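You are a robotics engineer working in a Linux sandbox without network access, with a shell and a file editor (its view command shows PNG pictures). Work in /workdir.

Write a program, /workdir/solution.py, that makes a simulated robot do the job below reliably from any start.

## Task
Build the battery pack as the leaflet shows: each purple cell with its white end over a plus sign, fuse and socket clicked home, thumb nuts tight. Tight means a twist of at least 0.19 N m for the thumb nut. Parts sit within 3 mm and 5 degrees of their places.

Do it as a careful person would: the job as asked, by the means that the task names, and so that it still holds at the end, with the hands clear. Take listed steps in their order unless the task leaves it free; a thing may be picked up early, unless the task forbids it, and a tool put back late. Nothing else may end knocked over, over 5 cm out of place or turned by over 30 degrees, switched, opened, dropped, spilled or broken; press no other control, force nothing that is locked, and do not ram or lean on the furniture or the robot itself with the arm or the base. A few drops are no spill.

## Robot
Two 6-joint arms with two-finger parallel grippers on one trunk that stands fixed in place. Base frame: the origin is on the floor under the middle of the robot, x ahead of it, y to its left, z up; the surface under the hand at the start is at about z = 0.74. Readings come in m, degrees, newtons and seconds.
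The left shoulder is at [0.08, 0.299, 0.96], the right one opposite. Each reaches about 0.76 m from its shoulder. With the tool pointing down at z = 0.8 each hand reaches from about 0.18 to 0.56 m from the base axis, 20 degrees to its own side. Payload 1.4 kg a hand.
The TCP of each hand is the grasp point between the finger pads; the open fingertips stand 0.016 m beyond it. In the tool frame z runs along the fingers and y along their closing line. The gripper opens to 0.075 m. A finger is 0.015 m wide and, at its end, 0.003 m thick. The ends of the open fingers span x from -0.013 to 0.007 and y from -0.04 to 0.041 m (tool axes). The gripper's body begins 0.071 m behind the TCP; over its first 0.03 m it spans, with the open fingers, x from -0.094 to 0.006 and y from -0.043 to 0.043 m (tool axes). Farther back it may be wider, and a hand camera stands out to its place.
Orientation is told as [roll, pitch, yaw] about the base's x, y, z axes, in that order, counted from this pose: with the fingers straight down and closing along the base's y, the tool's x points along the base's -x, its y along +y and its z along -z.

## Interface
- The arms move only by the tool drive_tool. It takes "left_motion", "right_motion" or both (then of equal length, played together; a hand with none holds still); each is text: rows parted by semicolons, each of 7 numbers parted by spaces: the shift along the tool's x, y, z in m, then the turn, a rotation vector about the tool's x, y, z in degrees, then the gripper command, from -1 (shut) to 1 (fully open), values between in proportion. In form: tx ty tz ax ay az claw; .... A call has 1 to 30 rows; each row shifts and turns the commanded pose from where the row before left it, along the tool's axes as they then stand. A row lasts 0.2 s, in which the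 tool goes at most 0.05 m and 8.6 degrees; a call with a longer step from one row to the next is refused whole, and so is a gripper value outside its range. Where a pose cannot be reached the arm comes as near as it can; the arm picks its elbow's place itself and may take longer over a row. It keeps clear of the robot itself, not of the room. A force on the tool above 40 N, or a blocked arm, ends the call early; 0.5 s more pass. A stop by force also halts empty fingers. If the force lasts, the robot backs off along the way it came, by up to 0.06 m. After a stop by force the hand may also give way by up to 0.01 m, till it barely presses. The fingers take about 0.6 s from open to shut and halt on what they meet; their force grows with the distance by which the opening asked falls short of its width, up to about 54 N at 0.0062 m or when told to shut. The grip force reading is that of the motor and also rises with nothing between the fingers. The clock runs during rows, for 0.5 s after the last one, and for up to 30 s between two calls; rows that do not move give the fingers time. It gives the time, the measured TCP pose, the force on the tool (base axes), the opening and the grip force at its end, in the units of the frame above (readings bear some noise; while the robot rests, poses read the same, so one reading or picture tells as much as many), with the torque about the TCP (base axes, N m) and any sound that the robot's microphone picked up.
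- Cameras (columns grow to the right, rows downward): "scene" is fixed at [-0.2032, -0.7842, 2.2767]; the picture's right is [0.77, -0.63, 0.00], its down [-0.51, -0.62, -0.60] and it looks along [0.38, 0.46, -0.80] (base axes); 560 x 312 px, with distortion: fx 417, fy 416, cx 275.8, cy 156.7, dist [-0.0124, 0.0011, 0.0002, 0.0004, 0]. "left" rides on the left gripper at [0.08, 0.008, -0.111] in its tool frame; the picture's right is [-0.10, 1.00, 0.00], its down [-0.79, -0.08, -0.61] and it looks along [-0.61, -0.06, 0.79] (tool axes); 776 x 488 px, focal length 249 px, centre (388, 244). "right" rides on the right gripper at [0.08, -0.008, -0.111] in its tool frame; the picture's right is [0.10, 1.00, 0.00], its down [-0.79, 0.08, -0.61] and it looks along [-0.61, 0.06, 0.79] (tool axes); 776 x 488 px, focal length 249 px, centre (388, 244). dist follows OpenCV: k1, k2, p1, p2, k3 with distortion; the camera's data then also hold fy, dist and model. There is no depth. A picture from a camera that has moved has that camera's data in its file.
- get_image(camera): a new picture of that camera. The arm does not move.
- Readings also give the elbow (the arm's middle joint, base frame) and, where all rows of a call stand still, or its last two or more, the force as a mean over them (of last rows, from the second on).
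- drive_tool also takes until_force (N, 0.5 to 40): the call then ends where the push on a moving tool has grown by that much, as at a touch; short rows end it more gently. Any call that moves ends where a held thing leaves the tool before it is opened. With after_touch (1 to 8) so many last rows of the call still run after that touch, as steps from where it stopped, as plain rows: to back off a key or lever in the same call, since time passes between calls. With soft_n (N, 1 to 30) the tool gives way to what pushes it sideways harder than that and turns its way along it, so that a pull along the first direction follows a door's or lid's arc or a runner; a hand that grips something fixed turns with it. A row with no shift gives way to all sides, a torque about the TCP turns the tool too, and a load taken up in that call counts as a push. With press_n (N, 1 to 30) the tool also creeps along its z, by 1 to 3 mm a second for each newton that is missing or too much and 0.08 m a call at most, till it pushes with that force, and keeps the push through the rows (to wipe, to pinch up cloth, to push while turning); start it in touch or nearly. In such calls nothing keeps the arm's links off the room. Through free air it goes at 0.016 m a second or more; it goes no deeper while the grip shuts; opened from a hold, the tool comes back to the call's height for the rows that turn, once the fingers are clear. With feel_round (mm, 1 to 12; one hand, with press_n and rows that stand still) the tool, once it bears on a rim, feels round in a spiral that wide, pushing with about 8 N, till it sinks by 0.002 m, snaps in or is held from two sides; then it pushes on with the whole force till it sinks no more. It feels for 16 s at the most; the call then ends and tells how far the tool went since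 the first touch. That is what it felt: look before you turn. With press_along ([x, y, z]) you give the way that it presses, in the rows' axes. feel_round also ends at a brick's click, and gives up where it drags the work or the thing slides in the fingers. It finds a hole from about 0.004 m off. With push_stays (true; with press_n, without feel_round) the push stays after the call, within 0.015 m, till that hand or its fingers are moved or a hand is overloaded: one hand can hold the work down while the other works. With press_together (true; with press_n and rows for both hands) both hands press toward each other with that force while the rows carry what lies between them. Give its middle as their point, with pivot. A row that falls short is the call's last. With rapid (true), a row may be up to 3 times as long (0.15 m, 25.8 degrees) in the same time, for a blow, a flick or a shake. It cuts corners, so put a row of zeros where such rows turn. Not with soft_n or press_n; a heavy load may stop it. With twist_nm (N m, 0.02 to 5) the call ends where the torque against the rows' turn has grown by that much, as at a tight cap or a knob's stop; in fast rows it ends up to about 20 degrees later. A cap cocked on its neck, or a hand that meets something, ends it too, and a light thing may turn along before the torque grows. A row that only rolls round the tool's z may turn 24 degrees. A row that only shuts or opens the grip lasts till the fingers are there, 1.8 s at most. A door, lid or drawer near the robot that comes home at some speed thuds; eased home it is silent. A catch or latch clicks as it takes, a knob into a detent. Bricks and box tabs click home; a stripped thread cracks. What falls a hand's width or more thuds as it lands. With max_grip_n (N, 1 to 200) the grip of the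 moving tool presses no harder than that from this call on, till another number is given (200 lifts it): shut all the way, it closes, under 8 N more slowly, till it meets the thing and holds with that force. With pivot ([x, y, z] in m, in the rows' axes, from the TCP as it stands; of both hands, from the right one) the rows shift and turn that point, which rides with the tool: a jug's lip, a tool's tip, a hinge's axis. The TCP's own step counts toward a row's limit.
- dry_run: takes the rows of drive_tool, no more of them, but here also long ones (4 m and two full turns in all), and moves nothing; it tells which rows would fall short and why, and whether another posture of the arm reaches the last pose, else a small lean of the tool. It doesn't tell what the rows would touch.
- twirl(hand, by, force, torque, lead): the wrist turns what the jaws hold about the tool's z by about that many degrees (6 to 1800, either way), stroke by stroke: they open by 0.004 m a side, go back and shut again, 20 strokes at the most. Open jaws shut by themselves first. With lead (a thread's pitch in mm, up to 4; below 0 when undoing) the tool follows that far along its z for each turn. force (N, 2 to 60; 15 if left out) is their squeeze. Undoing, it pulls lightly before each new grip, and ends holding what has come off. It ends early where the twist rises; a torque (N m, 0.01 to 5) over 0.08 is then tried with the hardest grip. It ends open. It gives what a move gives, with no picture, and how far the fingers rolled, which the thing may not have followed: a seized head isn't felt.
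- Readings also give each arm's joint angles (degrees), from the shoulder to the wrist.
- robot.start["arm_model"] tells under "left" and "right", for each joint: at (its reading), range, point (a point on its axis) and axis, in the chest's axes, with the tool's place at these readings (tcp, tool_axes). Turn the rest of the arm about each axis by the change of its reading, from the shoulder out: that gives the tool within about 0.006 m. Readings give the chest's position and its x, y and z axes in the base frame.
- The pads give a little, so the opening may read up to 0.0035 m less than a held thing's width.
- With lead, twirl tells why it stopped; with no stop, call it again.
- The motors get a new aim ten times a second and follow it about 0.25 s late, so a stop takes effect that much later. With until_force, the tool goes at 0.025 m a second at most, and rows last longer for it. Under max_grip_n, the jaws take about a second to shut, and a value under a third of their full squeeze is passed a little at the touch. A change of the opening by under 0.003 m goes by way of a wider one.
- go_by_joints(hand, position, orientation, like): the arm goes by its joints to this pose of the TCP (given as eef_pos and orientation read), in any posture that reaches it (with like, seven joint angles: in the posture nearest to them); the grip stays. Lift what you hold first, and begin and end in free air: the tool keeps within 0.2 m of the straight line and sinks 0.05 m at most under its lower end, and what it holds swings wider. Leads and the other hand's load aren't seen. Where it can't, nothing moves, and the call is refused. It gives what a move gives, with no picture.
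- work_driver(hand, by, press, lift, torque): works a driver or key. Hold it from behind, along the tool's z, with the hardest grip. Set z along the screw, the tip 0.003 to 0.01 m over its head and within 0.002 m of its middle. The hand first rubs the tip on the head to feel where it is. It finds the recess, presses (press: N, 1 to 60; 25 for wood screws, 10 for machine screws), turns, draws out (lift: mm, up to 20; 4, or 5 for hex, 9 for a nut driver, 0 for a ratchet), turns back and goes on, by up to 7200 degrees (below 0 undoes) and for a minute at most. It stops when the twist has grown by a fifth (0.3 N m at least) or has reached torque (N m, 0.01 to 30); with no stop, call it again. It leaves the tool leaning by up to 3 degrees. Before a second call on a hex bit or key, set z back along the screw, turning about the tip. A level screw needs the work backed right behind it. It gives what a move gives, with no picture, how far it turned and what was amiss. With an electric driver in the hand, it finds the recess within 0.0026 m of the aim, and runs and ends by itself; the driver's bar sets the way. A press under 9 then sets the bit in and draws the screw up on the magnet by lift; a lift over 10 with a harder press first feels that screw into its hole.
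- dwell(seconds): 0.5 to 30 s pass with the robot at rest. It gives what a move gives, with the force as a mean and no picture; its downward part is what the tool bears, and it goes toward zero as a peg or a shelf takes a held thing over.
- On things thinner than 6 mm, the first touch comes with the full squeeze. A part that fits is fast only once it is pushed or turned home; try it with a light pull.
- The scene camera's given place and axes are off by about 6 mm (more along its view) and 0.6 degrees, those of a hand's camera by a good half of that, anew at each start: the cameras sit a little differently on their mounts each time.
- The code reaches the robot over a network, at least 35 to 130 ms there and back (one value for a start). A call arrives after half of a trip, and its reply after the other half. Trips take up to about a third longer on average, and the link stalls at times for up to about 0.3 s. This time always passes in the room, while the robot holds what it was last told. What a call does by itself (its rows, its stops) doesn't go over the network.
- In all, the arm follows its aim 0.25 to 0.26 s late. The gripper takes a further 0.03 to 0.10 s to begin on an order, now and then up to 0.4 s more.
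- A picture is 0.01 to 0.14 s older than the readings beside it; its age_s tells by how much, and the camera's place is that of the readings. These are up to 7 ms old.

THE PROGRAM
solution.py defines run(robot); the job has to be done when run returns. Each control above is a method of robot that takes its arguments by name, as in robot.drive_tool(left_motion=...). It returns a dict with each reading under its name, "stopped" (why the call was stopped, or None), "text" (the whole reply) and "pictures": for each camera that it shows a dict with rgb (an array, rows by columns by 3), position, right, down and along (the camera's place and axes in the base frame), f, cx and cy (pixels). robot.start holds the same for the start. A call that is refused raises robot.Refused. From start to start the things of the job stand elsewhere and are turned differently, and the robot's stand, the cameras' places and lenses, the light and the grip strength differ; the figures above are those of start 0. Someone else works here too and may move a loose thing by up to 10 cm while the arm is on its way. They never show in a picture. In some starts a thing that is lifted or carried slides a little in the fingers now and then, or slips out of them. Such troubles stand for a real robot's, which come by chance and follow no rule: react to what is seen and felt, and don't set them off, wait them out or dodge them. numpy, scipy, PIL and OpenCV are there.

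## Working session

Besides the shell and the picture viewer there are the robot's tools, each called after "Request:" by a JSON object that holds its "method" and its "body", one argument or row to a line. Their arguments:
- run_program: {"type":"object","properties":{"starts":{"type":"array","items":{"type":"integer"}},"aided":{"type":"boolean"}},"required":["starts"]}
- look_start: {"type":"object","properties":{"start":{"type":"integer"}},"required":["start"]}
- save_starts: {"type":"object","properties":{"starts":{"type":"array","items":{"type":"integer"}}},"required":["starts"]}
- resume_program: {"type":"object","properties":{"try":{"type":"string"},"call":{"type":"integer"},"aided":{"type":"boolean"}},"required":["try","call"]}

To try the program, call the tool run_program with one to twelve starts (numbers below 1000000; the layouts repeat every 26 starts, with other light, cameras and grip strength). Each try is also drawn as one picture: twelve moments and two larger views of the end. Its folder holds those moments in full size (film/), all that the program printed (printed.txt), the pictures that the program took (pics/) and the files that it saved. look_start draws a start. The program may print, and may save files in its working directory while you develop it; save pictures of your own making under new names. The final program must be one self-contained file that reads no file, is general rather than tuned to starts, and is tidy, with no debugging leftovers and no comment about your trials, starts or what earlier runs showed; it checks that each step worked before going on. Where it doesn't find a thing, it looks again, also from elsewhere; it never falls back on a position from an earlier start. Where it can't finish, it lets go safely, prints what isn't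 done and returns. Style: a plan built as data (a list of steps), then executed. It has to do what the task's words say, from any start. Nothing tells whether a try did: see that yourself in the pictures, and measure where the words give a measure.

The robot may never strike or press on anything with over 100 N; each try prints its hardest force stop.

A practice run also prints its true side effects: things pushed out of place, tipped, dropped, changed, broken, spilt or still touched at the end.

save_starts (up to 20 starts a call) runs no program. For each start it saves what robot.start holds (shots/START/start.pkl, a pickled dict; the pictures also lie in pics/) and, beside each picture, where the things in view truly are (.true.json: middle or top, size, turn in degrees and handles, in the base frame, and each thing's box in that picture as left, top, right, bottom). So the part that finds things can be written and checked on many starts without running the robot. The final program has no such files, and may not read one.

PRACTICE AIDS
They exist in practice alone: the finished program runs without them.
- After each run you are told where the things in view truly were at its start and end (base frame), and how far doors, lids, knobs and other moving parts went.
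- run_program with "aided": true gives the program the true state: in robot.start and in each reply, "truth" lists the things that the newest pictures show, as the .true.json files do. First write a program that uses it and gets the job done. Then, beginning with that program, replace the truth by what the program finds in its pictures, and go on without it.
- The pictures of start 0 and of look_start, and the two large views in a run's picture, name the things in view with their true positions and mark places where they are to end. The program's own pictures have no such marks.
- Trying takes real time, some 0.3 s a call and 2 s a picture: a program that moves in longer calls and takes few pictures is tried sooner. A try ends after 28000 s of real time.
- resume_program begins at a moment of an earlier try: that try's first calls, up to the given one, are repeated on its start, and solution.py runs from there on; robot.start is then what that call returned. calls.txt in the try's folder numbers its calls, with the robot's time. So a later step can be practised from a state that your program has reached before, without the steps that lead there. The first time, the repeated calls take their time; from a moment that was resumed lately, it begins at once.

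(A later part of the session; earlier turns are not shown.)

```bash
cd /workdir/dev; cat src/d_hand.py src/e_parts.py src/g_scene.py
```

```text
from b_arm import *  # dev
from c_vision import *  # dev

# ---------------------------------------------------------------- the hand

FULL_GAP = 75.0
TIP = 16.0
# Sections of a finger: tool z, front x, outer and inner face counted from half the gap.
FINGER_SECTIONS = ((TIP, -5.4, 2.74, 0.13), (2, -18, 5.24, 0.13), (-11, -29.8, 7.63, 0.96),
                   (-40, -56.4, 19.84, 2.88), (-54, -72, 28, 3.0))
FINGER_BACK = 5.65
FINGER_CORNERS = 16


def hand_shape(gap):
    solids = [box((-94, 3), (-42, 42), (-66, -85), "hand", 0),
              box((-80, -7), (-39, 39), (-85, -104), "hand", 0),
              rod(2, (-43, 0), 31, (-100, -210), "hand", 0)]
    for side in (1, -1):
        for k in range(4):
            corners = [(x, side * (gap / 2 + y), z) for z, front, outer, inner in FINGER_SECTIONS[k:k + 2]
                       for x, y in ((front, inner), (FINGER_BACK, inner), (FINGER_BACK, outer), (front, inner + 1.5))]
            edges = [(0, 4), (2, 6)] * (k < 3) + [(0, 1), (1, 2), (2, 3), (3, 0)] * (k == 0)
            solids.append(hull(corners, "hand", edges, 1.5))
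        solids.append(box((-80, 7), (0, side * (gap / 2 + 29)), (-54, -72), "hand", 0))
    return Shape(solids)


@functools.lru_cache(maxsize=64)
def hand_points(gap):
    """Points on the hand and its camera, the fingers' corners last; a fourth column has the room that each needs."""
    points = [grid(np.linspace(-95, 8, 6), np.linspace(-43, 43, 5), (-58, -100)),
              grid((-78, -35, 7), (-gap / 2 - 29, gap / 2 + 29), (-54, -72)),
              grid((70, 95), (-20, 0, 20), (-104, -132)), grid((20, 45), (-15, 15), -116),
              grid((-75, -43, -11), (-31, 0, 31), (-140, -190))]
    corners = []
    for side in (1, -1):
        rings = [[(x, side * (gap / 2 + y), z) for x, y in (
            (front, inner), (FINGER_BACK, inner), (FINGER_BACK, outer), (front / 2, 0.8 * outer), (front, inner + 1.5))]
            for z, front, outer, inner in FINGER_SECTIONS]
        corners += [np.array(ring)[[2, 4]] for ring in rings[:4]]
        points += [rings[0], along(*rings[0][:2], 2.5)[0], along(rings[0][2], rings[0][4], 2.5)[0]]
        for step, lower, upper in zip((2.5, 4, 8, 12), rings, rings[1:]):
            points += [along(a, b, step)[0] for a, b in zip(lower, upper)]
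    points = np.vstack(points + corners)
    return np.c_[points, 0.04 * np.hypot(points[:, 0], points[:, 2] - TIP)]


def reported_camera(picture):
    axes = Rotation.from_matrix(np.array([picture[k] for k in ("right", "down", "along")]).T).as_matrix()
    return pose(np.array(picture["position"]) * 1000 - BENCH_Z * Z, axes)


class Arm:
    """One arm. Its poses are true poses: the readings, corrected by the calibration."""

    def __init__(self, robot, side):
        self.robot, self.side = robot, side
        self.sign = 1 if side == "left" else -1
        self.model = Kinematics(robot.start, side)
        self.offsets, self.give, self.base = np.zeros(6), USUAL_GIVE, np.eye(4)
        self.clicks = 0
        self.read(robot.start)
        self.told_mount = inv(self.model.forward(self.joints)) @ reported_camera(robot.start["pictures"][side])
        self.mount, self.balance, self.sharpness = self.told_mount, np.ones(3, np.float32), 1.0
        self.aim, self.lag, self.error = self.joints, np.zeros(6), np.eye(4)
        self.opening, self.astray = FULL_GAP, False

    def read(self, reply):
        name = self.side + "_"
        axes = Rotation.from_euler("xyz", reply[name + "orientation"], degrees=True).as_matrix()
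        told = pose(np.array(reply[name + "eef_pos"]) * 1000 - BENCH_Z * Z, axes) @ POINTING_DOWN
        self.joints = self.model.inverse(told)
        self.gap = reply[name + "finger_gap"] * 1000
        self.force = np.array(reply[name + "wrist_force"])
        self.moment = np.array(reply[name + "moment"])
        self.stopped = reply["stopped"] or ("out of reach" if "out of reach" in reply["text"] else None)
        self.clicks += "snap" in reply["text"] or "click" in reply["text"]
        extra = [l for l in reply["text"].split("\n") if not l.startswith(("left_", "right_", "chest", "clock", "left joints allow", "right joints allow"))]  # dev
        if self.stopped or extra: log("    TEXT", self.stopped, "|", extra)  # dev

    def tool_at(self, joints):
        return self.base @ self.model.forward(joints + self.offsets + self.give * self.model.weight_torques(joints))

    def joints_for(self, tools):
        joints = self.model.inverse(inv(self.base) @ tools) - self.offsets
        return joints - self.give * self.model.weight_torques(joints)

    @property
    def tool(self):
        return self.tool_at(self.joints)

    def send(self, aims, **options):
        """Plays one row for each joint aim. Tells whether they all ran."""
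        tools = self.model.forward(np.vstack([self.aim, aims]))
        claw = np.clip(2 * self.opening / FULL_GAP - 1, -1, 1)
        rows = [" ".join(f"{v:.6f}" for v in (*step[:3, 3] / 1000, *np.degrees(rotvec(step)), claw))
                for step in inv(tools[:-1]) @ tools[1:]]
        for first in range(0, len(rows), 30):
            motion = {self.side + "_motion": "; ".join(rows[first:first + 30])}
            self.read(self.robot.drive_tool(**motion, **options))
            if self.stopped:
                self.aim, self.astray = self.joints, True
                return False
        self.aim = aims[-1]
        return True

    def get_bearings(self):
        """Rows are steps from the last aim. After a stop, this sets that aim anew; the hand must be in free air."""
        tool = self.model.forward(self.joints)
        angles = Rotation.from_matrix((tool @ POINTING_DOWN)[:3, :3]).as_euler("xyz", degrees=True)
        aim = self.joints
        with contextlib.suppress(self.robot.Refused):
            self.read(self.robot.go_by_joints(hand=self.side, orientation=angles.tolist(),
                                              position=((tool[:3, 3] + BENCH_Z * Z) / 1000).tolist()))
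            self.aim, self.astray = aim, False

    def follow(self, waypoints, pace=30.0, **options):
        """Goes through joint waypoints, at some `pace` mm a row at most, starting and ending smoothly."""
        corners = np.vstack([self.aim, np.atleast_2d(waypoints) + self.lag])
        fine = np.vstack([np.linspace(a, b, 8, endpoint=False) for a, b in zip(corners, corners[1:])] + [corners[-1]])
        tools = self.model.forward(fine)
        steps = inv(tools[:-1]) @ tools[1:]
        turns = np.degrees(Rotation.from_matrix(steps[:, :3, :3]).magnitude())
        rows = np.maximum(np.linalg.norm(steps[:, :3, 3], axis=1) / pace, turns / min(7.5, pace / 3))
        rows = np.r_[0, np.cumsum(rows + 1e-9)]
        count = int(np.ceil(rows[-1])) + 4
        speeds = np.minimum(1, (np.minimum(np.arange(count), np.arange(count)[::-1]) + 0.5) / 3.5)
        marks = np.cumsum(speeds) / speeds.sum() * rows[-1]
        return self.send(np.array([np.interp(marks, rows, column) for column in fine.T]).T, **options)

    def glide(self, target, pace=8.0, **options):
        """Goes straight to a tool pose; what the way has sideways is done first."""
        start = self.tool_at(self.aim - self.lag)
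        way = difference(target, start)
        sinking = way[2] < -2 * np.hypot(*way[:2])
        shares = np.linspace(0.1, 1, 10)[:, None] * np.ones(6)
        if sinking:
            shares[:, [0, 1, 3, 4, 5]] = np.minimum(2 * shares[:, :1], 1)
        joints = self.joints_for(np.array([nudged(start, share * way) for share in shares]))
        return self.follow(self.model.clip(joints), pace, **options)

    def learn_lag(self, trust):
        """After a free descent: notes how far the joints stay behind their aim."""
        self.lag = self.lag + trust * (self.aim - self.joints - self.lag)

    def feel(self, force, reach):
        """Presses down and feels round till what the hand holds sinks in."""
        down = -self.tool[2, :3]
        self.send([self.aim], press_n=force, feel_round=reach, press_along=down.tolist())
        self.aim, self.astray = self.joints, True

    def grip(self, opening, **options):
        self.opening = opening
        return self.send([self.aim], **options)

    def look(self):
        picture = self.robot.get_image(camera=self.side)["pictures"][self.side]
        view = View(picture, None)
        view.arm, view.gap = self, self.gap
        view.joints = self.model.inverse(reported_camera(picture) @ inv(self.told_mount))
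        self.situate(view)
        return view

    def situate(self, view):
        view.camera = self.tool_at(view.joints) @ self.mount
        view.balance = self.balance
        view.riders = [(hand_shape(view.gap), inv(self.mount))]
from c_vision import *  # dev

# ---------------------------------------------------------------- the housing
# Its frame: the origin under the middle of its jig, x toward the blue wall, y toward the cell bay.

JIG_LIFT = 2.0
FLOOR = 7.6
CELL_YS = 118.2 - 22.22 * np.arange(8)
PLUS_SIDES = (1, 1, -1, -1, 1, 1, -1, -1)
STUDS = grid((27.25, -27.25), (144.1, -144.1))


def housing_shape():
    solids = [box((-58.4, 58.4), (-176.2, 176.2), (0, 3), "base", 6),
              box((-40, 40), (-131, 130.9), (3, FLOOR), "floor", 0),
              box((-42.9, 42.9), (139.1, 157.2), (3, 41.4), "plastic", 3),
              box((-42.9, 42.9), (-157.2, -131), (3, 41.4), "plastic", 3),
              box((-42.9, 42.9), (130.9, 139.1), (3, 26.5), "plastic"),
              box((-40, 40), (-54.7, -50), (FLOOR, 26.5), "plastic"),
              box((-40, 40), (-58.3, -54.7), (FLOOR, 34.8), "plastic"),
              box((0, 4.9), (-124.8, -64.6), (FLOOR, 19.5), "plastic"),
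              box((-36.4, -8), (-80, -69.2), (FLOOR, 20.3), "ink", 2),
              box((-40, -19.6), (-91.4, -89.2), (FLOOR, 23.8), "plastic", 2),
              box((-40, -19.6), (-118.3, -116.1), (FLOOR, 23.8), "plastic", 2),
              box((-21.8, -19.6), (-118.3, -89.2), (FLOOR, 23.8), "plastic", 2)]
    for s, paint in ((1, "blue"), (-1, "red")):
        solids += [box((s * 40.9, s * 42.9), (-131, 130.9), (3, 29.7), "plastic", 5),
                   box((s * 39.8, s * 41), (-131, 130.9), (3, 28.2), "plastic", 0),
                   box((s * 40.9, s * 43), (-50, 130.9), (26.9, 29.8), paint, 5),
                   box((s * 39.7, s * 39.8), (-50, 130.9), (20.6, 28), paint, 5),
                   box((s * 10.8, s * 42.9), (130.9, 139.1), (26.5, 41.5), "plastic", 3),
                   box((s * 10.8, s * 40), (-54.7, -50), (26.5, 34.7), "plastic", 3),
                   box((-50, 50), (s * 158, s * 169.5), (3, 15.1), "ink")]
        solids += [box((s * 43.5, s * 55), (t * 133.7, t * 158), (3, 15.1), "ink") for t in (1, -1)]
    solids += [rod(2, stud, 2.95, (41.4, 59), "steel", 2) for stud in STUDS]
    for y in (-68.3, -120.6):
        solids += [rod(2, (31, y), 4.8, (FLOOR, 19.5), "plastic", 2), rod(2, (31, y), 1.8, (19.5, 27), "plastic", 0)]
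    solids += [box((-32.4, 32.4), (y - 1.2, y + 1.2), (FLOOR, 17.4), "plastic", 5)
               for y in np.r_[CELL_YS + 11.11, CELL_YS[-1] - 11.11]]
    for y, s in zip(CELL_YS, PLUS_SIDES):
        solids += [box((s * 4.2, s * 31), (y - 7.9, y + 7.9), (FLOOR, FLOOR + 0.1), "ink", 3),
                   box((s * 8.4, s * 18.9), (y - 1.2, y + 1.2), (FLOOR, FLOOR + 0.15), "white", 2.5),
                   box((s * 12.4, s * 14.8), (y - 5.3, y + 5.3), (FLOOR, FLOOR + 0.2), "white", 2.5)]
    return Shape(solids)


HOUSING = housing_shape()
HOUSING_PATTERN = (
    (2, (RED,), 30, grid(-42, np.arange(-46, 128, 8))),
    (-1, (RED,), 30, grid((-42, -54, -30), np.arange(-130, -55, 10))),
    (1, (GREY, PALE), 41, grid((-36, -12, 12, 36), (-150, -137, 143, 152))),
    (1, (BLACK, DARK), 14, np.vstack([grid(np.arange(-45, 46, 15), (-164, 164)), grid(-50, (-150, -140, 140, 150))])),
    (1, (BLACK, DARK), 8, np.array([(s * x, y) for y, s in zip(CELL_YS, PLUS_SIDES) for x in (22, 27)])),
    (-1, (BENCH,), 20, grid((-30, 0, 25), np.arange(-150, 151, 30))))


# ---------------------------------------------------------------- the parts
# Each has its origin in its middle, and its axes as they are when it sits in the housing.

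UPRIGHT = np.eye(4)
HALF_TURNS = (UPRIGHT, turn(Z, 180))


class Kind:
    """A kind of thing.

    rests: the ways it can lie on the bench. twins: the turns that leave it the same.
    likenesses: the turns that leave it looking much the same. holds: where fingers can take it,
    as (closing axis, width, how far the fingertips pass the points, points)."""

    def __init__(self, name, solids, rests=(UPRIGHT,), twins=(UPRIGHT,), likenesses=(UPRIGHT,),
                 holds=(), unseen=(), spin=None):
        self.name, self.shape, self.body = name, Shape(solids), Shape(solids + list(unseen))
        self.rests = [shift(z=-apply(rest, self.body.corners)[:, 2].min()) @ rest for rest in rests]
        self.twins, self.likenesses, self.holds, self.spin = np.array(twins), likenesses, holds, spin
        self.tint = PAINTS[solids[0].paint][1][0]
        self.size = np.ptp(self.body.corners, axis=0)

    def skin(self):
        """Points on the surface, with a fourth column for the room that they need."""
        points = np.vstack([self.body.corners, self.body.points[::2]])
        points = points[np.unique(np.round(points / 3), axis=0, return_index=True)[1]]
        return np.c_[points, np.zeros(len(points))]

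    def pattern(self, rest):
        """What the overhead maps show of it, and around it, when it lies that way."""
        corners = apply(rest, self.shape.corners)
        low, high = corners.min(0), corners.max(0)
        step = 2.0 if self.size.max() < 100 else 4.0
        spots = grid(*[np.arange(a - 12.3, b + 12, step) for a, b in zip(low[:2], high[:2])])
        eye = inv(rest) @ shift(z=2000)
        reach, solid, _ = self.shape.cast(eye[:3, 3], np.c_[spots, np.full(len(spots), -2000)] @ eye[:3, :3].T)
        on, paints = np.isfinite(reach), self.shape.paints[solid]

        def entry(weight, tints, chosen, height):
            points = np.random.default_rng(0).permutation(spots[chosen])[:30]
            return weight, tints, 6 * round(height / 6 + 0.3), points

        entries = []
        for paint in dict.fromkeys(self.shape.paints):
            chosen = on & (paints == paint)
            if not entries and chosen.sum() < 4:
                entries.append(entry(1, (self.tint,), on, high[2] / 2))
            elif chosen.sum() >= 4 and PAINTS[paint][1][0] != UNSEEN:
                height = np.median(2000 * (1 - reach[chosen]))
                entries.append(entry(0.4 if entries else 1, PAINTS[paint][1][:1], chosen, height))
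        apart = cKDTree(spots[on]).query(spots)[0]
        around = (apart > 4) & (apart < 11)
        ground = tuple({BENCH, PALE, BLACK} - {self.tint})
        return entries + [entry(-0.5, (self.tint,), around, entries[0][2] - 2), entry(0.4, ground, around, 0)]


def plate(paint, tabs, strips):
    solids = [box((-2.6, 2.6), (-89.6, 89.6), (-16, 16), paint)]
    solids += [box((-2.7, 2.7), (y - 4.2, y + 4.2), (0, 16.1), "steel", 3) for y in tabs]
    solids += [box((-2.75, 2.75), strip, (-13, 0.5), "steel") for strip in strips]
    return Kind(paint + " plate", solids, rests=(UPRIGHT, turn(Y, 90)), twins=HALF_TURNS,
                holds=[(X, 5.2, 5, grid(0, np.arange(-78, 79, 26), 11.5)),
                       (Z, 32, 1.5, grid((-0.5, 0.5), np.arange(-60, 61, 30), 0))])


BLUE_PLATE = plate("blue", (-44.4, 44.4), ((-86, -2.8), (2.8, 86)))
RED_PLATE = plate("red", (-66.7, 0, 66.7), ((-86.2, -47.3), (-41.7, 41.7), (47.3, 86.2)))
CELL = Kind(
    "cell",
    [rod(0, (0, 0), 9.2, (-32.6, 20), "purple"), rod(0, (0, 0), 9.2, (20, 32.6), "white"),
     rod(0, (0, 0), 6.6, (-32.6, -32.7), "slate")],
    rests=(UPRIGHT, turn(Y, -90), turn(Y, 90)), twins=turn(X, np.arange(-32, 33, 8)), likenesses=HALF_TURNS, spin=X,
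    holds=[(Y, 18.4, 4.5, grid((0, -9, 9, -18, 18, -26, 26), 0, 0)), (X, 65.3, 4, grid(0, 0, 0))])
BAR = Kind(
    "bar", [box((-10, 10), (-96.3, 96.3), (-6.9, 6.9), "slate")],
    rests=(UPRIGHT, turn(Y, 90)), twins=(*HALF_TURNS, turn(X, 180), turn(Y, 180)),
    holds=[(X, 20, 5, grid(0, np.arange(-72, 73, 24), (-1.5, 1.5))),
           (Z, 14, 4, grid((-3, 3), np.arange(-48, 49, 24), 0))])
FUSE = Kind(
    "fuse",
    [box((-12.9, 12.9), (-4.2, 4.2), (-3.7, 14.8), "orange", 2),
     *(box((s * 3, s * 10.3), (-0.65, 0.65), (-14.8, -3.7), "steel", 2) for s in (1, -1))],
    rests=(turn(X, 90), turn(X, 180), turn(Y, 90)), twins=HALF_TURNS,
    likenesses=[shift(z=5.6) @ flip @ shift(z=-5.6) for flip in turn(Y, np.array([0, 90, 180, 270]))],
    holds=[(X, 26.2, 3.5, grid(0, (0, -1.5, 1.5), (5, 8))), (Y, 8.4, 4, grid(0, 0, (7, 10))),
           (Z, 30, 2, grid((-6.5, 6.5), 0, 0))])
SOCKET = Kind(
    "socket",
    [box((-7.9, 7.9), (-11, 11), (-15.9, 15.9), "yellow", 2),
     hull([(*corner, z) for z in (15, 16) for corner in ((-6, 0), (4, 6), (4, -6))], "ink", ((3, 4), (4, 5), (5, 3)), 1),
     *(rod(0, (y, -6.2), 2.3, (-8, -8.1), "ink") for y in (-3.8, 3.8))],
    rests=(UPRIGHT, turn(Y, 90), turn(X, 90)), likenesses=(*HALF_TURNS, turn(X, 180), turn(Y, 180)),
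    holds=[(Y, 22.2, 4, grid(0, 0, (0, 7, 11))), (X, 16, 4, grid(0, 0, (0, 7, 11))), (Z, 31.8, 4, grid(0, 0, 0))])
BOARD = Kind(
    "board",
    [box((-19, 19), (-32, 32), (-10, -8.4), "green", 3), box((-10.5, 9.5), (-12, 12), (-8.4, 9.8), "steel", 2),
     *(rod(2, (13, y), 2.7, (-8.4, -8.3), "hole", 1.5) for y in (-26, 26)),
     *(box(x, y, (-8.4, -7), "ink", 2) for x, y in (
         ((-14, -4), (18, 28)), ((0, 4), (19, 25)), ((-14.7, -9), (-24, -18)), ((-5.7, 0), (-24, -18))))],
    likenesses=HALF_TURNS, holds=[(Y, 24, 4.5, grid(-0.5, 0, (1, 4))), (X, 20, 4.5, grid(-0.5, 0, (1, 4)))])
LID = Kind(
    "lid",
    [box((-7.1, 7.1), (-48.8, 48.8), (-2.2, 18.3), "ink", 3),
     *(rod(2, stud, 7.1, (-6.5, -3), "white", 1.5) for stud in STUDS),
     *(rod(2, stud, 3.6, (-3, -2.9), "hole", 1.5) for stud in STUDS)],
    unseen=[box((-43.5, 43.5), (-157, 157), (-6.5, -3.2), "hole", 12),
            *(box((s * 40.5, s * 43.5), (-129, 129), (-18.5, -6.5), "hole", 12) for s in (1, -1))],
    twins=HALF_TURNS, holds=[(X, 16.5, 5, grid(0, (0, -18, 18, -36, 36), 8))])
NUT = Kind(
    "nut",
    [rod(2, (0, 0), 12.4, (-2.2, 7.5), "brass", 2), rod(2, (0, 0), 6.5, (-7.5, -2.2), "brass", 2),
     rod(2, (0, 0), 3.1, (7.5, 7.6), "bore", 2), rod(2, (0, 0), 3.1, (-7.6, -7.5), "bore", 2)],
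    rests=(UPRIGHT, turn(X, 180), turn(X, 90)), twins=turn(Z, np.arange(0, 360, 10)), spin=Z,
    holds=[(Y, 25.5, 5, grid(0, 0, (3, 5))), (Y, 24, 5, grid((-4.5, 4.5), 0, (3, 6)))])
MAT = Kind(
    "mat",
    [box((-71, 71), (-99, 99), (0, 6), "ink", 6), box((23, 54), (-16.5, -5.5), (6, 19.5), "slate", 3),
     *(box((15, 60), (y - 3, y + 3), (6, 12.5), "slate", 3) for y in (42, 78))], likenesses=HALF_TURNS)
TRAY = Kind(
    "tray",
    [box((-81, 81), (-87.5, 87.5), (0, 4), "ink", 6),
     *(box((-78, 78), (y - 2.2, y + 2.2), (4, 7), "slate", 8) for y in (-72, -54, -30, -12, 12, 30, 54, 72))],
    likenesses=(UPRIGHT, turn(Z, 90)))
RACK = Kind("rack", [box((-22.5, 22.5), (-70, 70), (-21, -16), "base", 8),
                     *(box((s * 3.2, s * 6.5), (-65, 65), (-16, -7.5), "base", 8) for s in (1, -1))])
CASE = Kind("housing", HOUSING.solids)
from f_calib import *  # dev

# ---------------------------------------------------------------- the scene and ways through it

# The hands keep ahead of the robot's stand, which has this front and top, and of its trunk.
STAND_X, STAND_Z, TRUNK_X = 168.0, 133.0, 100.0
WHOLE_BENCH = (130, -750), (800, 520)
TALLEST_PART = 42.0


class Trouble(Exception):
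    """A step went wrong."""


class Stuck(Exception):
    """Trying again won't help."""


class Thing:
    """A thing on the bench. Its score tells how well it has been seen there; `sure`, that it needs no closer look."""

    def __init__(self, kind, at):
        self.kind, self.pose, self.score, self.sure, self.failures = kind, at, 0.0, False, 0

    @property
    def place(self):
        return self.pose[:3, 3]

    def bounds(self):
        middle = apply(self.pose, self.kind.body.bounds.mean(0))
        half = np.abs(self.pose[:3, :3]) @ self.kind.size / 2
        return middle - half, middle + half

    def distance(self, points):
        return self.kind.body.distance(apply(inv(self.pose), points))


class Scene:
    """What stands on the bench: things of known shape, and a map of the heights of all else."""

    def __init__(self):
        self.things, self.area, self.corner, self.heights, self.bare = [], None, None, None, None

    def chart(self, views, least_height):
        """Maps the bench's edges, the tall things that stand around, and how far it is bare round each spot."""
        def square(cells):
            return np.ones((cells, cells), np.uint8)

        overhead = Overhead(views, *WHOLE_BENCH, 5.0)
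        heights = np.full((len(overhead.x), len(overhead.y)), 300, np.float32)
        for level, view in itertools.product((160, 120, 90, 60, 30, 0), views):
            bench = (overhead.layer(view, level) == BENCH).astype(np.uint8)
            heights[cv2.morphologyEx(bench, cv2.MORPH_OPEN, square(5)) > 0] = level
        heights[overhead.share((BLACK, PURPLE), 0) > 0.6] = 0
        bare = (overhead.share((BENCH,), 0) > 0.6).astype(np.uint8)
        wide = cv2.morphologyEx(bare, cv2.MORPH_OPEN, square(4))
        front, left = np.flatnonzero(wide.sum(1) > 15)[0], np.flatnonzero(wide.sum(0) > 8)[-1]
        heights[:front + 8], heights[:, left - 6:] = 0, 0
        for thing in self.things:
            cells = np.column_stack(overhead.cells(apply(thing.pose, thing.kind.body.corners))[::-1])
            cv2.fillConvexPoly(heights, cv2.convexHull(cells.astype(np.int32)), 0)
        heights = cv2.morphologyEx(heights * (heights > 60), cv2.MORPH_OPEN, square(11))
        self.heights = np.maximum(cv2.morphologyEx(heights, cv2.MORPH_CLOSE, square(13)), least_height)
        self.bare = overhead.step * cv2.distanceTransform(np.pad(bare[1:-1, 1:-1], 1), cv2.DIST_L2, 3)
        self.area, self.corner = Overhead([], *WHOLE_BENCH, overhead.step), (overhead.x[front], overhead.y[left])

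    def around(self, place, reach, skip=()):
        """The shapes and poses of the things near a place."""
        return [(thing.kind.shape, thing.pose) for thing in self.things
                if thing not in skip and thing.kind not in (MAT, TRAY)
                and np.linalg.norm(np.clip(place, *thing.bounds()) - place) < reach]

    def on_bench(self, place):
        return place[0] > self.corner[0] and place[1] < self.corner[1]

    def ground(self, place):
        """The height of the bench, or of the mat or tray on it."""
        return max([0.0] + [thing.kind.body.solids[0].corners[:, 2].max() for thing in self.things
                            if thing.kind in (MAT, TRAY) and thing.distance([[*place[:2], thing.place[2] + 2]])[0] < 0])

    def clearance(self, frames, points, skip=(), enough=15.0, floor=0.0):
        """For each frame: the room that points riding on it have, beyond what they need."""
        frames = np.reshape(frames, (-1, 4, 4))
        world = (points[:, :3] @ frames[:, :3, :3].transpose(0, 2, 1) + frames[:, None, :3, 3]).astype(np.float32)
        ahead, high = world[..., 0], world[..., 2]
        room = np.minimum(high - floor, np.maximum(ahead - STAND_X, np.minimum(high - STAND_Z, ahead - TRUNK_X)))
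        if self.area:
            room = np.minimum(room, high - self.heights[self.area.cells(world)])
        room = (room - points[:, 3]).min(1, initial=enough)
        frame, point = np.nonzero((high < 75 + enough) & (room > -3)[:, None])
        world = world[frame, point]
        for thing in self.things:
            if thing not in skip:
                low, high = thing.bounds()
                near = np.flatnonzero(((world > low - enough - 8) & (world < high + enough + 8)).all(1))
                for batch in np.array_split(near, len(near) // 4000 + 1) if len(near) else ():
                    distance = thing.distance(world[batch])
                    np.minimum.at(room, frame[batch], distance - points[point[batch], 3])
        return room

    def raised(self, arm, joints, height):
        """Joints with the tool at least at that height; it is drawn in where the arm is too short."""
        tool = arm.tool_at(joints)
        rise = max(height - tool[2, 3], 0)
        inward = unit((arm.model.foot - tool[:3, 3]) * [1, 1, 0])
        options = arm.joints_for(np.array([shift(*rise * (Z + k * inward)) @ tool for k in (0, 0.15, 0.3, 0.6)]))
        return arm.model.clip(options[np.argmax(np.minimum(arm.model.slack(options), 1))])

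    def way(self, arm, goal, points, skip=()):
        """The lowest joint waypoints to the goal that keep the points clear of all things, also of unseen parts."""
        start = arm.aim - arm.lag
        best = None
        for height in (0, 55, 70, 85, 100, 120, 145, 180, 220):
            corners = [self.raised(arm, start, height), self.raised(arm, goal, height)]
            count = int(np.abs(corners[1] - corners[0]).max() / 1.5) + 2
            room = self.clearance(arm.tool_at(np.linspace(*corners, count)), points, skip, floor=TALLEST_PART - 12).min()
            if best is None or room > best[0]:
                best = room, corners
            if room >= 12:
                break
        room, corners = best
        if room < 0:
            raise Trouble("there is no free way for the %s arm" % arm.side)
        rising = [self.raised(arm, start, z) for z in np.arange(arm.tool_at(start)[2, 3], height, 25)[1:]]
        sinking = [self.raised(arm, goal, z) for z in np.arange(arm.tool_at(goal)[2, 3], height, 25)[1:]]
        return np.array(rising + corners + sinking[::-1] + [goal])

    def viewpoints(self, arm, target, spots):
        """Free joint poses in which the target lies at one of the spots of the tool's frame."""
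        bearing = heading(target - arm.model.foot)
        turns = np.array([tool_pose(target, bearing + yaw, forward)
                          for yaw in range(-100, 101, 20) for forward in (-15, 0, 15, 30, 42, 54)])
        tools = np.concatenate([turns @ shift(*-np.array(spot, float)) for spot in spots])
        joints = arm.joints_for(tools)
        good = np.flatnonzero(arm.model.slack(joints) > 5)
        good = good[self.clearance(tools[good], hand_points(FULL_GAP), floor=TALLEST_PART - 18) >= 14]
        return joints[good], tools[good] @ arm.mount
```

```bash
cd /workdir/dev; cat src/c_vision.py src/h_find.py
```

```text
from a_geom import *  # dev

# ---------------------------------------------------------------- fitting shapes to pictures

UNSEEN, OTHER, BENCH, PALE, GREY, DARK, BLACK, RED, ORANGE, YELLOW, GREEN, BLUE, PURPLE = range(13)
# What things are made of: a typical colour, and the tints that it shows in pictures, the usual one first.
PAINTS = {
    "background": ((110, 150, 185), (UNSEEN, *range(1, 13))),
    "hand": ((50, 52, 58), (UNSEEN, DARK, BLACK, GREY)),
    "plastic": ((185, 188, 192), (GREY, PALE, DARK)),
    "base": ((150, 152, 155), (GREY, PALE, DARK)),
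    "floor": ((120, 122, 126), (GREY, PALE, DARK)),
    "steel": ((215, 215, 220), (GREY, PALE, DARK, BENCH, OTHER)),
    "white": ((225, 226, 228), (GREY, PALE)),
    "hole": ((100, 125, 150), (UNSEEN, *range(1, 13))),
    "ink": ((22, 22, 24), (BLACK, DARK)),
    "slate": ((62, 65, 72), (DARK, BLACK, GREY)),
    "red": ((200, 50, 45), (RED,)),
    "blue": ((40, 75, 170), (BLUE,)),
    "purple": ((135, 70, 190), (PURPLE,)),
    "orange": ((220, 100, 30), (ORANGE, RED)),
    "yellow": ((205, 175, 25), (YELLOW,)),
    "brass": ((150, 115, 25), (YELLOW, ORANGE, BLACK, OTHER)),
    "bore": ((50, 30, 5), (UNSEEN, *range(1, 13))),
    "green": ((50, 115, 65), (GREEN,))}
PAINT_COLOURS = np.array([colour for colour, _ in PAINTS.values()], float)
PAINT_TINTS = np.array([np.isin(np.arange(13), tints) for _, tints in PAINTS.values()])
USUAL_TINTS = np.array([tints[0] for _, tints in PAINTS.values()])


@functools.lru_cache(maxsize=64)
def paint_numbers(shape):
    return np.array([list(PAINTS).index(name) for name in shape.paints])


class View:
    """A picture, with the camera's pose and the shapes of the hand that hide part of it."""

    def __init__(self, picture, camera):
        self.rgb = cv2.GaussianBlur(np.ascontiguousarray(picture["rgb"]), (0, 0), 0.6)
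        self.focal = picture["f"]
        self.centre = np.array([picture["cx"], picture["cy"]]) - 0.5
        self.camera = camera
        self.riders, self.sighting, self.balance = [], None, np.ones(3, np.float32)

    def pixels(self, local):
        return local[..., :2] / np.maximum(local[..., 2:], 1e-6) * self.focal + self.centre

    def project(self, points):
        return self.pixels(apply(inv(self.camera), points))

    def rays(self, pixels):
        flat = (np.asarray(pixels) - self.centre) / self.focal
        return np.concatenate([flat, np.ones_like(flat[..., :1])], -1)

    def on_level(self, pixels, height):
        """Where the pixels' rays meet the level plane at that height."""
        rays = self.rays(pixels) @ self.camera[:3, :3].T
        return self.camera[:3, 3] + rays * (height - self.camera[2, 3]) / np.minimum(rays[..., 2:], -1e-6)

    def inside(self, pixels, margin=3):
        return ((pixels > margin) & (pixels < np.array(self.rgb.shape[1::-1]) - 1 - margin)).all(-1)

    def sample(self, pixels):
        if not pixels.size:
            return np.zeros((*pixels.shape[:-1], 3))
        pixels = pixels.astype(np.float32)
        return cv2.remap(self.rgb, pixels[..., 0], pixels[..., 1], cv2.INTER_LINEAR,
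                         borderMode=cv2.BORDER_REPLICATE).astype(np.float32)

    def tints(self):
        """The kind of colour at each pixel."""
        hue, saturation, value = cv2.split(cv2.cvtColor(self.rgb * self.balance / 185, cv2.COLOR_RGB2HSV))
        bluish = (hue > 192) & (hue < 232)
        vivid = (saturation > 0.42) & (value > 0.22)
        rules = {RED: vivid & ((hue < 11) | (hue > 335)),
                 ORANGE: vivid & (hue < 31),
                 YELLOW: vivid & (hue < 64),
                 GREEN: (saturation > 0.25) & (value > 0.2) & (hue > 108) & (hue < 175),
                 PURPLE: (saturation > 0.25) & (value > 0.22) & (hue > 245) & (hue < 310),
                 BLUE: vivid & (hue > 200) & (hue < 245) & (saturation > 0.63),
                 BLACK: value < 0.2,
                 BENCH: bluish & (saturation > 0.27) & (value > 0.5),
                 DARK: (value < 0.55) & (saturation < 0.36),
                 PALE: bluish & (saturation > 0.15),
                 GREY: saturation < 0.2}
        tints = np.select(list(rules.values()), list(rules), OTHER).astype(np.uint8)
        rows, columns = tints.shape
        coarse = np.mgrid[2:rows:4, 2:columns:4][::-1].transpose(1, 2, 0)
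        hand = (self.trace([], self.rays(coarse.reshape(-1, 2)))[1] >= 0).reshape(coarse.shape[:2])
        hand = cv2.dilate(hand.astype(np.uint8), np.ones((3, 3), np.uint8))
        tints[cv2.resize(hand, (columns, rows), interpolation=cv2.INTER_NEAREST) > 0] = UNSEEN
        return tints

    def tints_at(self, points):
        local = apply(inv(self.camera), points)
        pixels = self.pixels(local)
        seen = (local[..., 2] > 20) & self.inside(pixels, 0)
        column, row = np.moveaxis(np.rint(pixels * seen[..., None]).astype(int), -1, 0)
        return np.where(seen, self.tints[row, column], UNSEEN)

    def trace(self, bodies, rays):
        """Depth, body number, paint and expected colour for rays in the camera's frame."""
        depth, which = np.full(len(rays), np.inf), np.full(len(rays), -1)
        paint, light = np.zeros(len(rays), int), np.ones(len(rays))
        bodies = list(bodies) + [(shape, self.camera @ at) for shape, at in self.riders]
        for number, (shape, at) in enumerate(bodies):
            eye = inv(at) @ self.camera
            turned = rays @ eye[:3, :3].T
            near = np.flatnonzero(shape.may_meet(eye[:3, 3], turned))
            if len(near):
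                reach, solid, normal = shape.cast(eye[:3, 3], turned[near])
                first = reach < depth[near]
                hit = near[first]
                depth[hit], which[hit] = reach[first], number
                paint[hit] = paint_numbers(shape)[solid[first]]
                light[hit] = 0.7 + 0.3 * normal[first] @ at[2, :3]
        return depth, which, paint, PAINT_COLOURS[paint] * light[:, None]


def colour_balance(views):
    """Gains that give the bench its usual colour in the pictures of one camera."""
    colours = []
    for view in views:
        pixels = view.project(view.camera[:3, 3] * [1, 1, 0] + grid(range(-60, 121, 10), range(-150, 151, 10), 0))
        colours.append(view.sample(pixels[None, view.inside(pixels)])[0])
    colours = np.vstack(colours).astype(np.float32)
    hue, saturation, value = cv2.cvtColor(colours[None], cv2.COLOR_RGB2HSV)[0].T
    bench = (hue > 185) & (hue < 235) & (saturation > 0.22) & (saturation < 0.62) & (value > 80)
    bench &= saturation >= np.percentile(saturation[bench], 30)
    return (PAINT_COLOURS[0] / np.median(colours[bench], 0)).astype(np.float32)


class Edges:
    """The edges of one body that a view should show, and what lies on either side of each.

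    Of a body in the hand's shade, any face may be the darker one."""

    SIDES = np.array([1, -1])[:, None, None]

    def __init__(self, view, shape, at, others=(), most=700, margin=3.0, shaded=False):
        self.view, self.shaded = view, shaded
        seen = inv(view.camera) @ at
        points, tangents = shape.outline(inv(seen)[:3, 3])
        local = apply(seen, points)
        keep = np.flatnonzero((local[:, 2] > 25) & view.inside(view.pixels(local)))
        runs = np.abs(tangents[keep]).argmax(1)
        rare_first = np.random.default_rng(0).random(len(keep)) * np.bincount(runs, minlength=3)[runs]
        keep = keep[np.argsort(rare_first)[:4 * most]]
        bodies = [(shape, at)] + list(others)
        depth = view.trace(bodies, local[keep] / local[keep, 2:])[0]
        keep = keep[depth > local[keep, 2] - 0.08]
        pixels = view.pixels(local[keep])
        run = view.pixels(local[keep] + 0.1 * tangents[keep] @ seen[:3, :3].T) - pixels
        normals = unit(run[:, ::-1] * [1, -1])
        probes = (pixels + self.SIDES * normals).reshape(-1, 2)
        depth, which, paint, colour = (a.reshape(2, len(keep), *a.shape[1:])
                                       for a in view.trace(bodies, view.rays(probes)))
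        colour = np.where(paint[..., None] == 0, view.sample(pixels + margin * self.SIDES * normals),
                          colour / view.balance)
        step = colour[0] - colour[1]
        covered = ((which > 0) & (depth < local[keep, 2] - 1.5)).any(0)
        plain = (np.linalg.norm(step, axis=1) > 40) | (which < 0).any(0)
        good = np.flatnonzero(plain & ~covered & (which == 0).any(0))[:most]
        self.index, self.paint = keep[good], paint[:, good]
        self.points, self.normals, self.step = points[self.index], normals[good], step[good]
        self.found, self.weight = pixels[good], np.zeros(len(good))

    def tints_agree(self, at, moves):
        """For each move in the picture, side and edge: whether the tint there is what it should be."""
        allowed = PAINT_TINTS[self.paint]
        allowed[..., [OTHER, DARK, BLACK]] |= self.shaded
        for side in (0, 1):
            bare = np.flatnonzero(self.paint[side] == 0)
            allowed[side, bare, USUAL_TINTS[self.paint[1 - side, bare]]] = False
        probes = self.view.project(apply(at, self.points)) + np.where(
            self.paint == 0, 2.6, 1.6 + 0.7 * self.shaded)[..., None] * self.SIDES * self.normals
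        column, row = np.moveaxis(np.rint(probes).astype(int) + np.array(moves, int)[:, None, None], -1, 0)
        rows, columns = self.view.tints.shape
        tints = self.view.tints[row.clip(0, rows - 1), column.clip(0, columns - 1)]
        return allowed[[[0], [1]], np.arange(len(self.points)), tints]

    def slid(self, at, mm):
        """The pose, moved across the view by `mm` at most, at which the tints agree best."""
        if len(self.points) < 8:
            return at
        middle = apply(at, self.points.mean(0))
        scale = apply(inv(self.view.camera), middle)[2] / self.view.focal
        stride = max(1, int(mm / scale / 6))
        moves = grid(*[np.arange(-7, 8) * stride] * 2)
        moves = moves[np.hypot(*moves.T) * scale < mm]
        score = self.tints_agree(at, moves).mean((1, 2)) - 0.003 * np.hypot(*moves.T) * scale
        return shift(*self.view.camera[:3, :2] @ moves[score.argmax()] * scale) @ at

    def search(self, at, reach):
        """Finds each edge within `reach` pixels of where the pose puts it."""
        pixels = self.view.project(apply(at, self.points))
        offsets = np.arange(-reach - 1, reach + 1.1, 0.5)
        profile = self.view.sample(pixels[:, None] + offsets[:, None] * self.normals[:, None])
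        change = profile[:, 2:] - profile[:, :-2]
        slope = (change * unit(self.step)[:, None]).sum(2)
        if self.shaded:
            slope = np.where((self.paint[0] == self.paint[1])[:, None], np.abs(slope), slope)
        slope *= np.clip(slope / (np.linalg.norm(change, axis=2) + 1e-6) / 0.7, 0, 1)
        before, here, after = slope[:, :-2], slope[:, 1:-1], slope[:, 2:]
        offsets = offsets[2:-2]
        full = 0.3 * np.maximum(np.linalg.norm(self.step, axis=1, keepdims=True), 30)
        strength = np.minimum(here / full, 1) * ((here > before) & (here >= after) & (here > 4))
        peak = (strength * np.exp(-0.7 * (offsets / reach) ** 2)).argmax(1)
        pick = np.arange(len(peak)), peak
        bend = np.minimum(before[pick] - 2 * here[pick] + after[pick], -1e-6)
        fine = np.clip(0.25 * (before[pick] - after[pick]) / bend, -0.3, 0.3)
        self.found = pixels + (offsets[peak] + fine)[:, None] * self.normals
        self.weight = np.clip((strength[pick] - 0.15) / 0.5, 0, 1)

    def misses(self, at):
        return ((self.view.project(apply(at, self.points)) - self.found) * self.normals).sum(1)

    def equations(self, at, scale):
        """Robust normal equations for a nudge of the body's pose."""
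        world = apply(at, self.points)
        local = apply(inv(self.view.camera), world)
        slant = (self.normals * local[:, :2]).sum(1) / local[:, 2]
        rate = (np.c_[self.normals, -slant] * self.view.focal / local[:, 2:]) @ self.view.camera[:3, :3].T
        jacobian = np.c_[rate, np.cross(world - at[:3, 3], rate)]
        miss = self.misses(at)
        weight = self.weight / (1 + (miss / scale) ** 2) ** 2
        return (jacobian.T * weight) @ jacobian, -(jacobian.T * weight) @ miss

    def support(self, at):
        return (self.weight / (1 + (self.misses(at) / 0.9) ** 4)).sum()


def stiffness(mm, degrees, axes=np.eye(3)):
    """The information matrix of a pose that is known to so many mm and degrees along the axes."""
    spread = np.r_[np.ones(3) * mm, np.radians(np.ones(3) * degrees)]
    frame = np.kron(np.eye(2), axes)
    return frame @ np.diag(spread ** -2.0) @ frame.T


class Fit:
    """The pose of a shape that best matches the edges in the views, starting from a guess.

    Where there are several views, each may see the shape a little off, as its camera is.
    With `slide`, the colours first place it in each view, within so many mm."""

    def __init__(self, views, shape, guess, prior, others=(), reaches=(6, 3, 1.5), most=700, slide=0, shaded=False):
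        own = [Edges(view, shape, guess, others, 120).slid(guess, slide) if slide else guess for view in views]
        at = own[0] if len(views) == 1 else guess
        firm = stiffness(1.4, 0.3) if len(views) > 1 else stiffness(0.003, 0.001)
        for stage, reach in enumerate(reaches):
            if stage == 0 or np.abs(difference(at, traced) * [1, 1, 1, 40, 40, 40]).max() > 1:
                traced = at
                self.edges = [Edges(view, shape, seen, others, most, reach + 1, shaded)
                              for view, seen in zip(views, own)]
            for _ in range(2):
                for edges, seen in zip(self.edges, own):
                    edges.search(seen, reach)
                for scale in (0.8 * reach, 0.5 * reach):
                    terms = [edges.equations(seen, scale) for edges, seen in zip(self.edges, own)]
                    normals, pulls = np.array([t[0] for t in terms]), np.array([t[1] for t in terms])[..., None]
                    gaps = difference(np.array(own), at)[..., None]
                    apart = np.linalg.norm(gaps[:, :3], axis=1, keepdims=True)
                    tie = firm / (1 + (apart / max(3, np.median(apart))) ** 2)
                    gains = np.linalg.inv(normals + tie)
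                    self.information = (tie @ gains @ normals).sum(0)
                    pull = (tie @ gains @ (pulls + normals @ gaps)).sum(0)[:, 0] + prior @ difference(guess, at)
                    step = np.linalg.solve(self.information + prior, pull)
                    steps = gains @ (pulls + tie @ (step[:, None] - gaps))
                    at, own = nudged(at, step), [nudged(seen, delta[:, 0]) for seen, delta in zip(own, steps)]
        self.pose, self.own = at, own
        self.count = sum(len(edges.points) for edges in self.edges)
        self.support = sum(edges.support(seen) for edges, seen in zip(self.edges, own))
        self.share = self.support / max(self.count, 1)

    def agreement(self):
        """The share of the edges that have the right tints on both sides."""
        return sum(edges.tints_agree(seen, [(0, 0)]).all(1).sum()
                   for edges, seen in zip(self.edges, self.own)) / max(self.count, 1)


class Overhead:
    """The views merged into maps of a patch of the bench, as if seen from straight above."""

    def __init__(self, views, low, high, step=2.0):
        self.views, self.low, self.step = views, np.array(low[:2], float), step
        self.x, self.y = (np.arange(a, b, step, dtype=np.float32) for a, b in zip(low[:2], high))
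        self.layers = {}

    def layer(self, view, height):
        """The view's tint at each cell of the level plane at that height."""
        seen = inv(view.camera) @ shift(*self.low, height)
        plane = seen[:3, [1, 0, 3]] * [self.step, self.step, 1]
        lens = np.array([[view.focal, 0, view.centre[0]], [0, view.focal, view.centre[1]], [0, 0, 1]])
        return cv2.warpPerspective(view.tints, lens @ plane, (len(self.y), len(self.x)),
                                   flags=cv2.WARP_INVERSE_MAP | cv2.INTER_NEAREST)

    def weights(self):
        """For each view, how much it counts at each cell: the more, the steeper it looks down on it."""
        cameras = np.array([view.camera[:3, 3] for view in self.views], np.float32)
        return [np.rint(255 * (z * z / ((self.x[:, None] - x) ** 2 + (self.y - y) ** 2 + z * z)) ** 3).astype(np.uint8)
                for x, y, z in cameras]

    def share(self, tints, height):
        """At each cell, the share of the views that show one of the tints."""
        if height not in self.layers:
            votes = np.zeros((13, len(self.x) * len(self.y)), np.uint16)
            for view, weight in zip(self.views, self.weights):
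                near = np.flatnonzero(weight > 1)
                votes[self.layer(view, height).ravel()[near], near] += weight.ravel()[near]
            votes[UNSEEN] = 0
            self.layers[height] = (votes * (np.float32(255) / (votes.sum(0, np.float32) + 1))).astype(np.uint8)
        return self.layers[height][list(tints)].sum(0, np.float32).reshape(len(self.x), -1) / 255

    def cells(self, points):
        index = np.rint((points[..., :2] - self.low) / self.step).astype(int)
        return np.clip(index[..., 0], 0, len(self.x) - 1), np.clip(index[..., 1], 0, len(self.y) - 1)

    def search(self, pattern, yaws, count, apart):
        """The best matches of a pattern, as (score, level pose on the bench), `apart` mm from each other.

        A pattern lists (weight, tints, height, points); its first entry tells where to try it."""
        maps = [self.share(tints, height) for _, tints, height, _ in pattern]
        anchor = pattern[0][3].mean(0)
        near = cv2.blur(maps[0], (5, 5))[::2, ::2]
        spots = np.argwhere(near > 0.25 * min(near.max(), 0.8) + 0.01) * 2
        if not len(spots):
            return []
        border = int(260 / self.step)
        width = len(self.y) + 2 * border
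        maps = [np.pad(shares, border).ravel() for shares in maps]
        scores = np.zeros((len(yaws), len(spots)), np.float32)
        for k, axes in enumerate(turn(Z, yaws)[:, :2, :2]):
            for shares, (weight, _, _, points) in zip(maps, pattern):
                offsets = np.rint((points - anchor) @ axes.T / self.step).astype(int) + border
                scores[k] += weight * shares[(offsets @ [width, 1])[:, None] + spots @ [width, 1]].mean(0)
        scores /= sum(max(entry[0], 0) for entry in pattern)
        spots = spots * self.step + self.low
        best, matches = scores.max(0), []
        while len(matches) < count and best.max() > 0:
            i = best.argmax()
            matches.append((best[i], shift(*spots[i]) @ turn(Z, yaws[scores[:, i].argmax()]) @ shift(*-anchor)))
            best[np.linalg.norm(spots - spots[i], axis=1) < apart] = 0
        return matches
from g_scene import *  # dev

# ---------------------------------------------------------------- finding things


def quality(fit):
    return np.sqrt(fit.share * fit.agreement) * min(1.0, fit.count / 40)


def best_views(views, place, count):
    """Views that show a place from near by, and from different sides."""
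    views = [view for view in views if view.tints_at(place) != UNSEEN]
    ways = np.array([view.camera[:3, 3] - place for view in views]).reshape(-1, 3)
    cost = np.log(np.linalg.norm(ways, axis=1)) + 1.5 * np.maximum(0.75 - unit(ways)[:, 2], 0)
    chosen = []
    while len(chosen) < min(count, len(views)):
        chosen.append(cost.argmin())
        cost += 0.5 * np.exp(-np.sum((unit(ways) - unit(ways[chosen[-1]])) ** 2, 1) / 0.2)
        cost[chosen[-1]] = np.inf
    return [views[i] for i in chosen]


def tipped_by(kind, at, rest):
    """The turn, as a rotation vector, that would bring the thing to lie in that way."""
    ups = (at @ kind.twins)[:, :3, :3] @ rest[2, :3]
    up = ups[ups[:, 2].argmax()]
    return unit(np.cross(up, Z) + 1e-9 * X) * np.arccos(np.clip(up[2], -1, 1))


def squared_up(kind, at):
    """The pose with a round thing's free turn taken out, and made level if it nearly is."""
    if kind.spin is not None:
        options = at @ turn(kind.spin, np.arange(0, 360, 0.5))
        at = options[(20 * options[:, 2, 2] + options[:, 0, 0] + 20 * options[:, 2, 0] * (kind is NUT)).argmax()]
    tip = min((tipped_by(kind, at, rest) for rest in kind.rests), key=np.linalg.norm)
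    return nudged(at, np.r_[0, 0, 0, tip]) if np.linalg.norm(tip) * kind.size.max() < 2.2 else at


def locate(scene, thing, views, mm=8.0, degrees=8.0, doubt=True, rise=4.0, lean=None):
    """The best fit of a thing near its pose. In doubt, it may also be tipped, or turned so that it looks alike.

    The fit's score also asks that the thing rests on something, and favours its usual way of lying."""
    kind = thing.kind
    others = scene.around(thing.place, 40 + kind.size.max() / 2, [thing])
    lean = lean or (degrees if kind.holds else 0.3)
    prior = stiffness(np.array([mm, mm, rise if kind.holds else 1.5]), np.array([lean, lean, degrees]))

    def attempt(at):
        fit = Fit(views, kind.shape, at, prior, others, (4.5, 3, 1.5), 160 if len(views) > 2 else 300, 1.6 * mm)
        skin = apply(fit.pose, kind.skin[:, :3])
        gap = min([skin[:, 2].min()] + [other.distance(skin).min() for other in scene.things if other is not thing])
        fit.score = quality(fit) / (1 + (max(gap - 3, -4 - skin[:, 2].min(), 0) / 8) ** 2)
        fit.score *= 1 if np.linalg.norm(tipped_by(kind, fit.pose, kind.rests[0])) < 1 else 0.9
        return fit

    best = attempt(thing.pose)
    if doubt and best.score > 0.15:
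        fits = [best] + [attempt(best.pose @ other) for other in kind.likenesses[1:]]
        note("    alike", kind.name, np.round([fit.score for fit in fits], 2).tolist())  # dev
        best = max(fits, key=lambda fit: fit.score)
        if 0.3 < best.score < 0.6 and kind.size.max() < 100:
            tipped = [attempt(nudged(best.pose, np.r_[0, 0, 2, 0.3 * axis])) for axis in (X, -X, Y, -Y)]
            best = max([best] + tipped, key=lambda fit: fit.score)
    best.pose = squared_up(kind, best.pose)
    return best


def clash(thing, others):
    """Whether one of the others, of the same colour, is where the thing would be."""
    kind = thing.kind
    core = apply(thing.pose, np.outer((0, -0.3, 0.3), kind.size * (kind.size == kind.size.max())) + 2 * Z)
    return any(other.kind.tint == kind.tint and bool(other.kind.holds) == bool(kind.holds)
               and other.distance(core).min() < 0.5 for other in others)


def guesses(scene, overhead, kind, count, levels=(0,)):
    """Things of a kind as the overhead maps suggest them, the likeliest first.

    Levels above zero are heights on the housing at which a thing may have come to lie."""
    small, rated = kind.size.max() < 100, []
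    for (k, rest), level in itertools.product(enumerate(kind.rests), levels):
        pattern = [(weight, tints, height + level, points) for weight, tints, height, points in kind.pattern(rest)]
        for match, at in overhead.search(pattern, np.arange(0, 360, 8 if small else 3), count + (15 if small else 80), 16):
            under = [thing.kind for thing in scene.things
                     if thing.kind in (MAT, TRAY, CASE) and thing.distance(at[None, :3, 3] + 3 * Z)[0] < 6]
            if match > 0.3 and scene.on_bench(at[:3, 3]) and (not level or CASE in under):
                mistakable = kind.tint in (BLACK, DARK) and bool(under)
                rated.append((match - 0.25 * (k > 0) - 0.3 * mistakable,
                              shift(z=level or scene.ground(at[:3, 3])) @ at @ rest))
    return [Thing(kind, at) for _, at in sorted(rated, key=lambda entry: -entry[0])]


def plain_score(kind):
    """The score from which a thing is plainly there."""
    return 0.7 if kind.size.max() < 100 else 0.55


def rate(scene, views, things, count):
    """Fits guessed things to the views, till `count` of them are plainly there. Gives those that it has fitted."""
    scored, plain = [], []
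    for thing in things:
        best = best_views(views, thing.place, 5)
        if best and not clash(thing, scene.things + plain):
            fit = locate(scene, thing, best)
            thing.pose, thing.score = fit.pose, fit.score
            scored.append(thing)
            note("  ", thing.kind.name, fit.share, fit.agreement, fit.score, fit.count, fit.pose[:3, 3].round())  # dev
            if fit.score > plain_score(thing.kind) and not clash(thing, plain):
                plain.append(thing)
            if len(plain) == count or len(scored) == 2 * count + 5:
                break
    return scored


def find(scene, overhead, wanted):
    """Adds to the scene what it lacks and the overhead maps show; `wanted` tells how many there are of each kind."""
    def lacking(kind):
        return wanted[kind] - sum(thing.kind is kind for thing in scene.things)

    scored = [thing for kind in filter(lacking, wanted)
              for thing in rate(scene, overhead.views, guesses(scene, overhead, kind, wanted[kind]), lacking(kind))]
    for thing in sorted(scored, key=lambda thing: -thing.score):
        if thing.score > 0.38 and lacking(thing.kind) and not clash(thing, scene.things):
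            thing.sure = thing.score > 0.75 and thing.kind not in (FUSE, SOCKET, BOARD)
            scene.things.append(thing)
```

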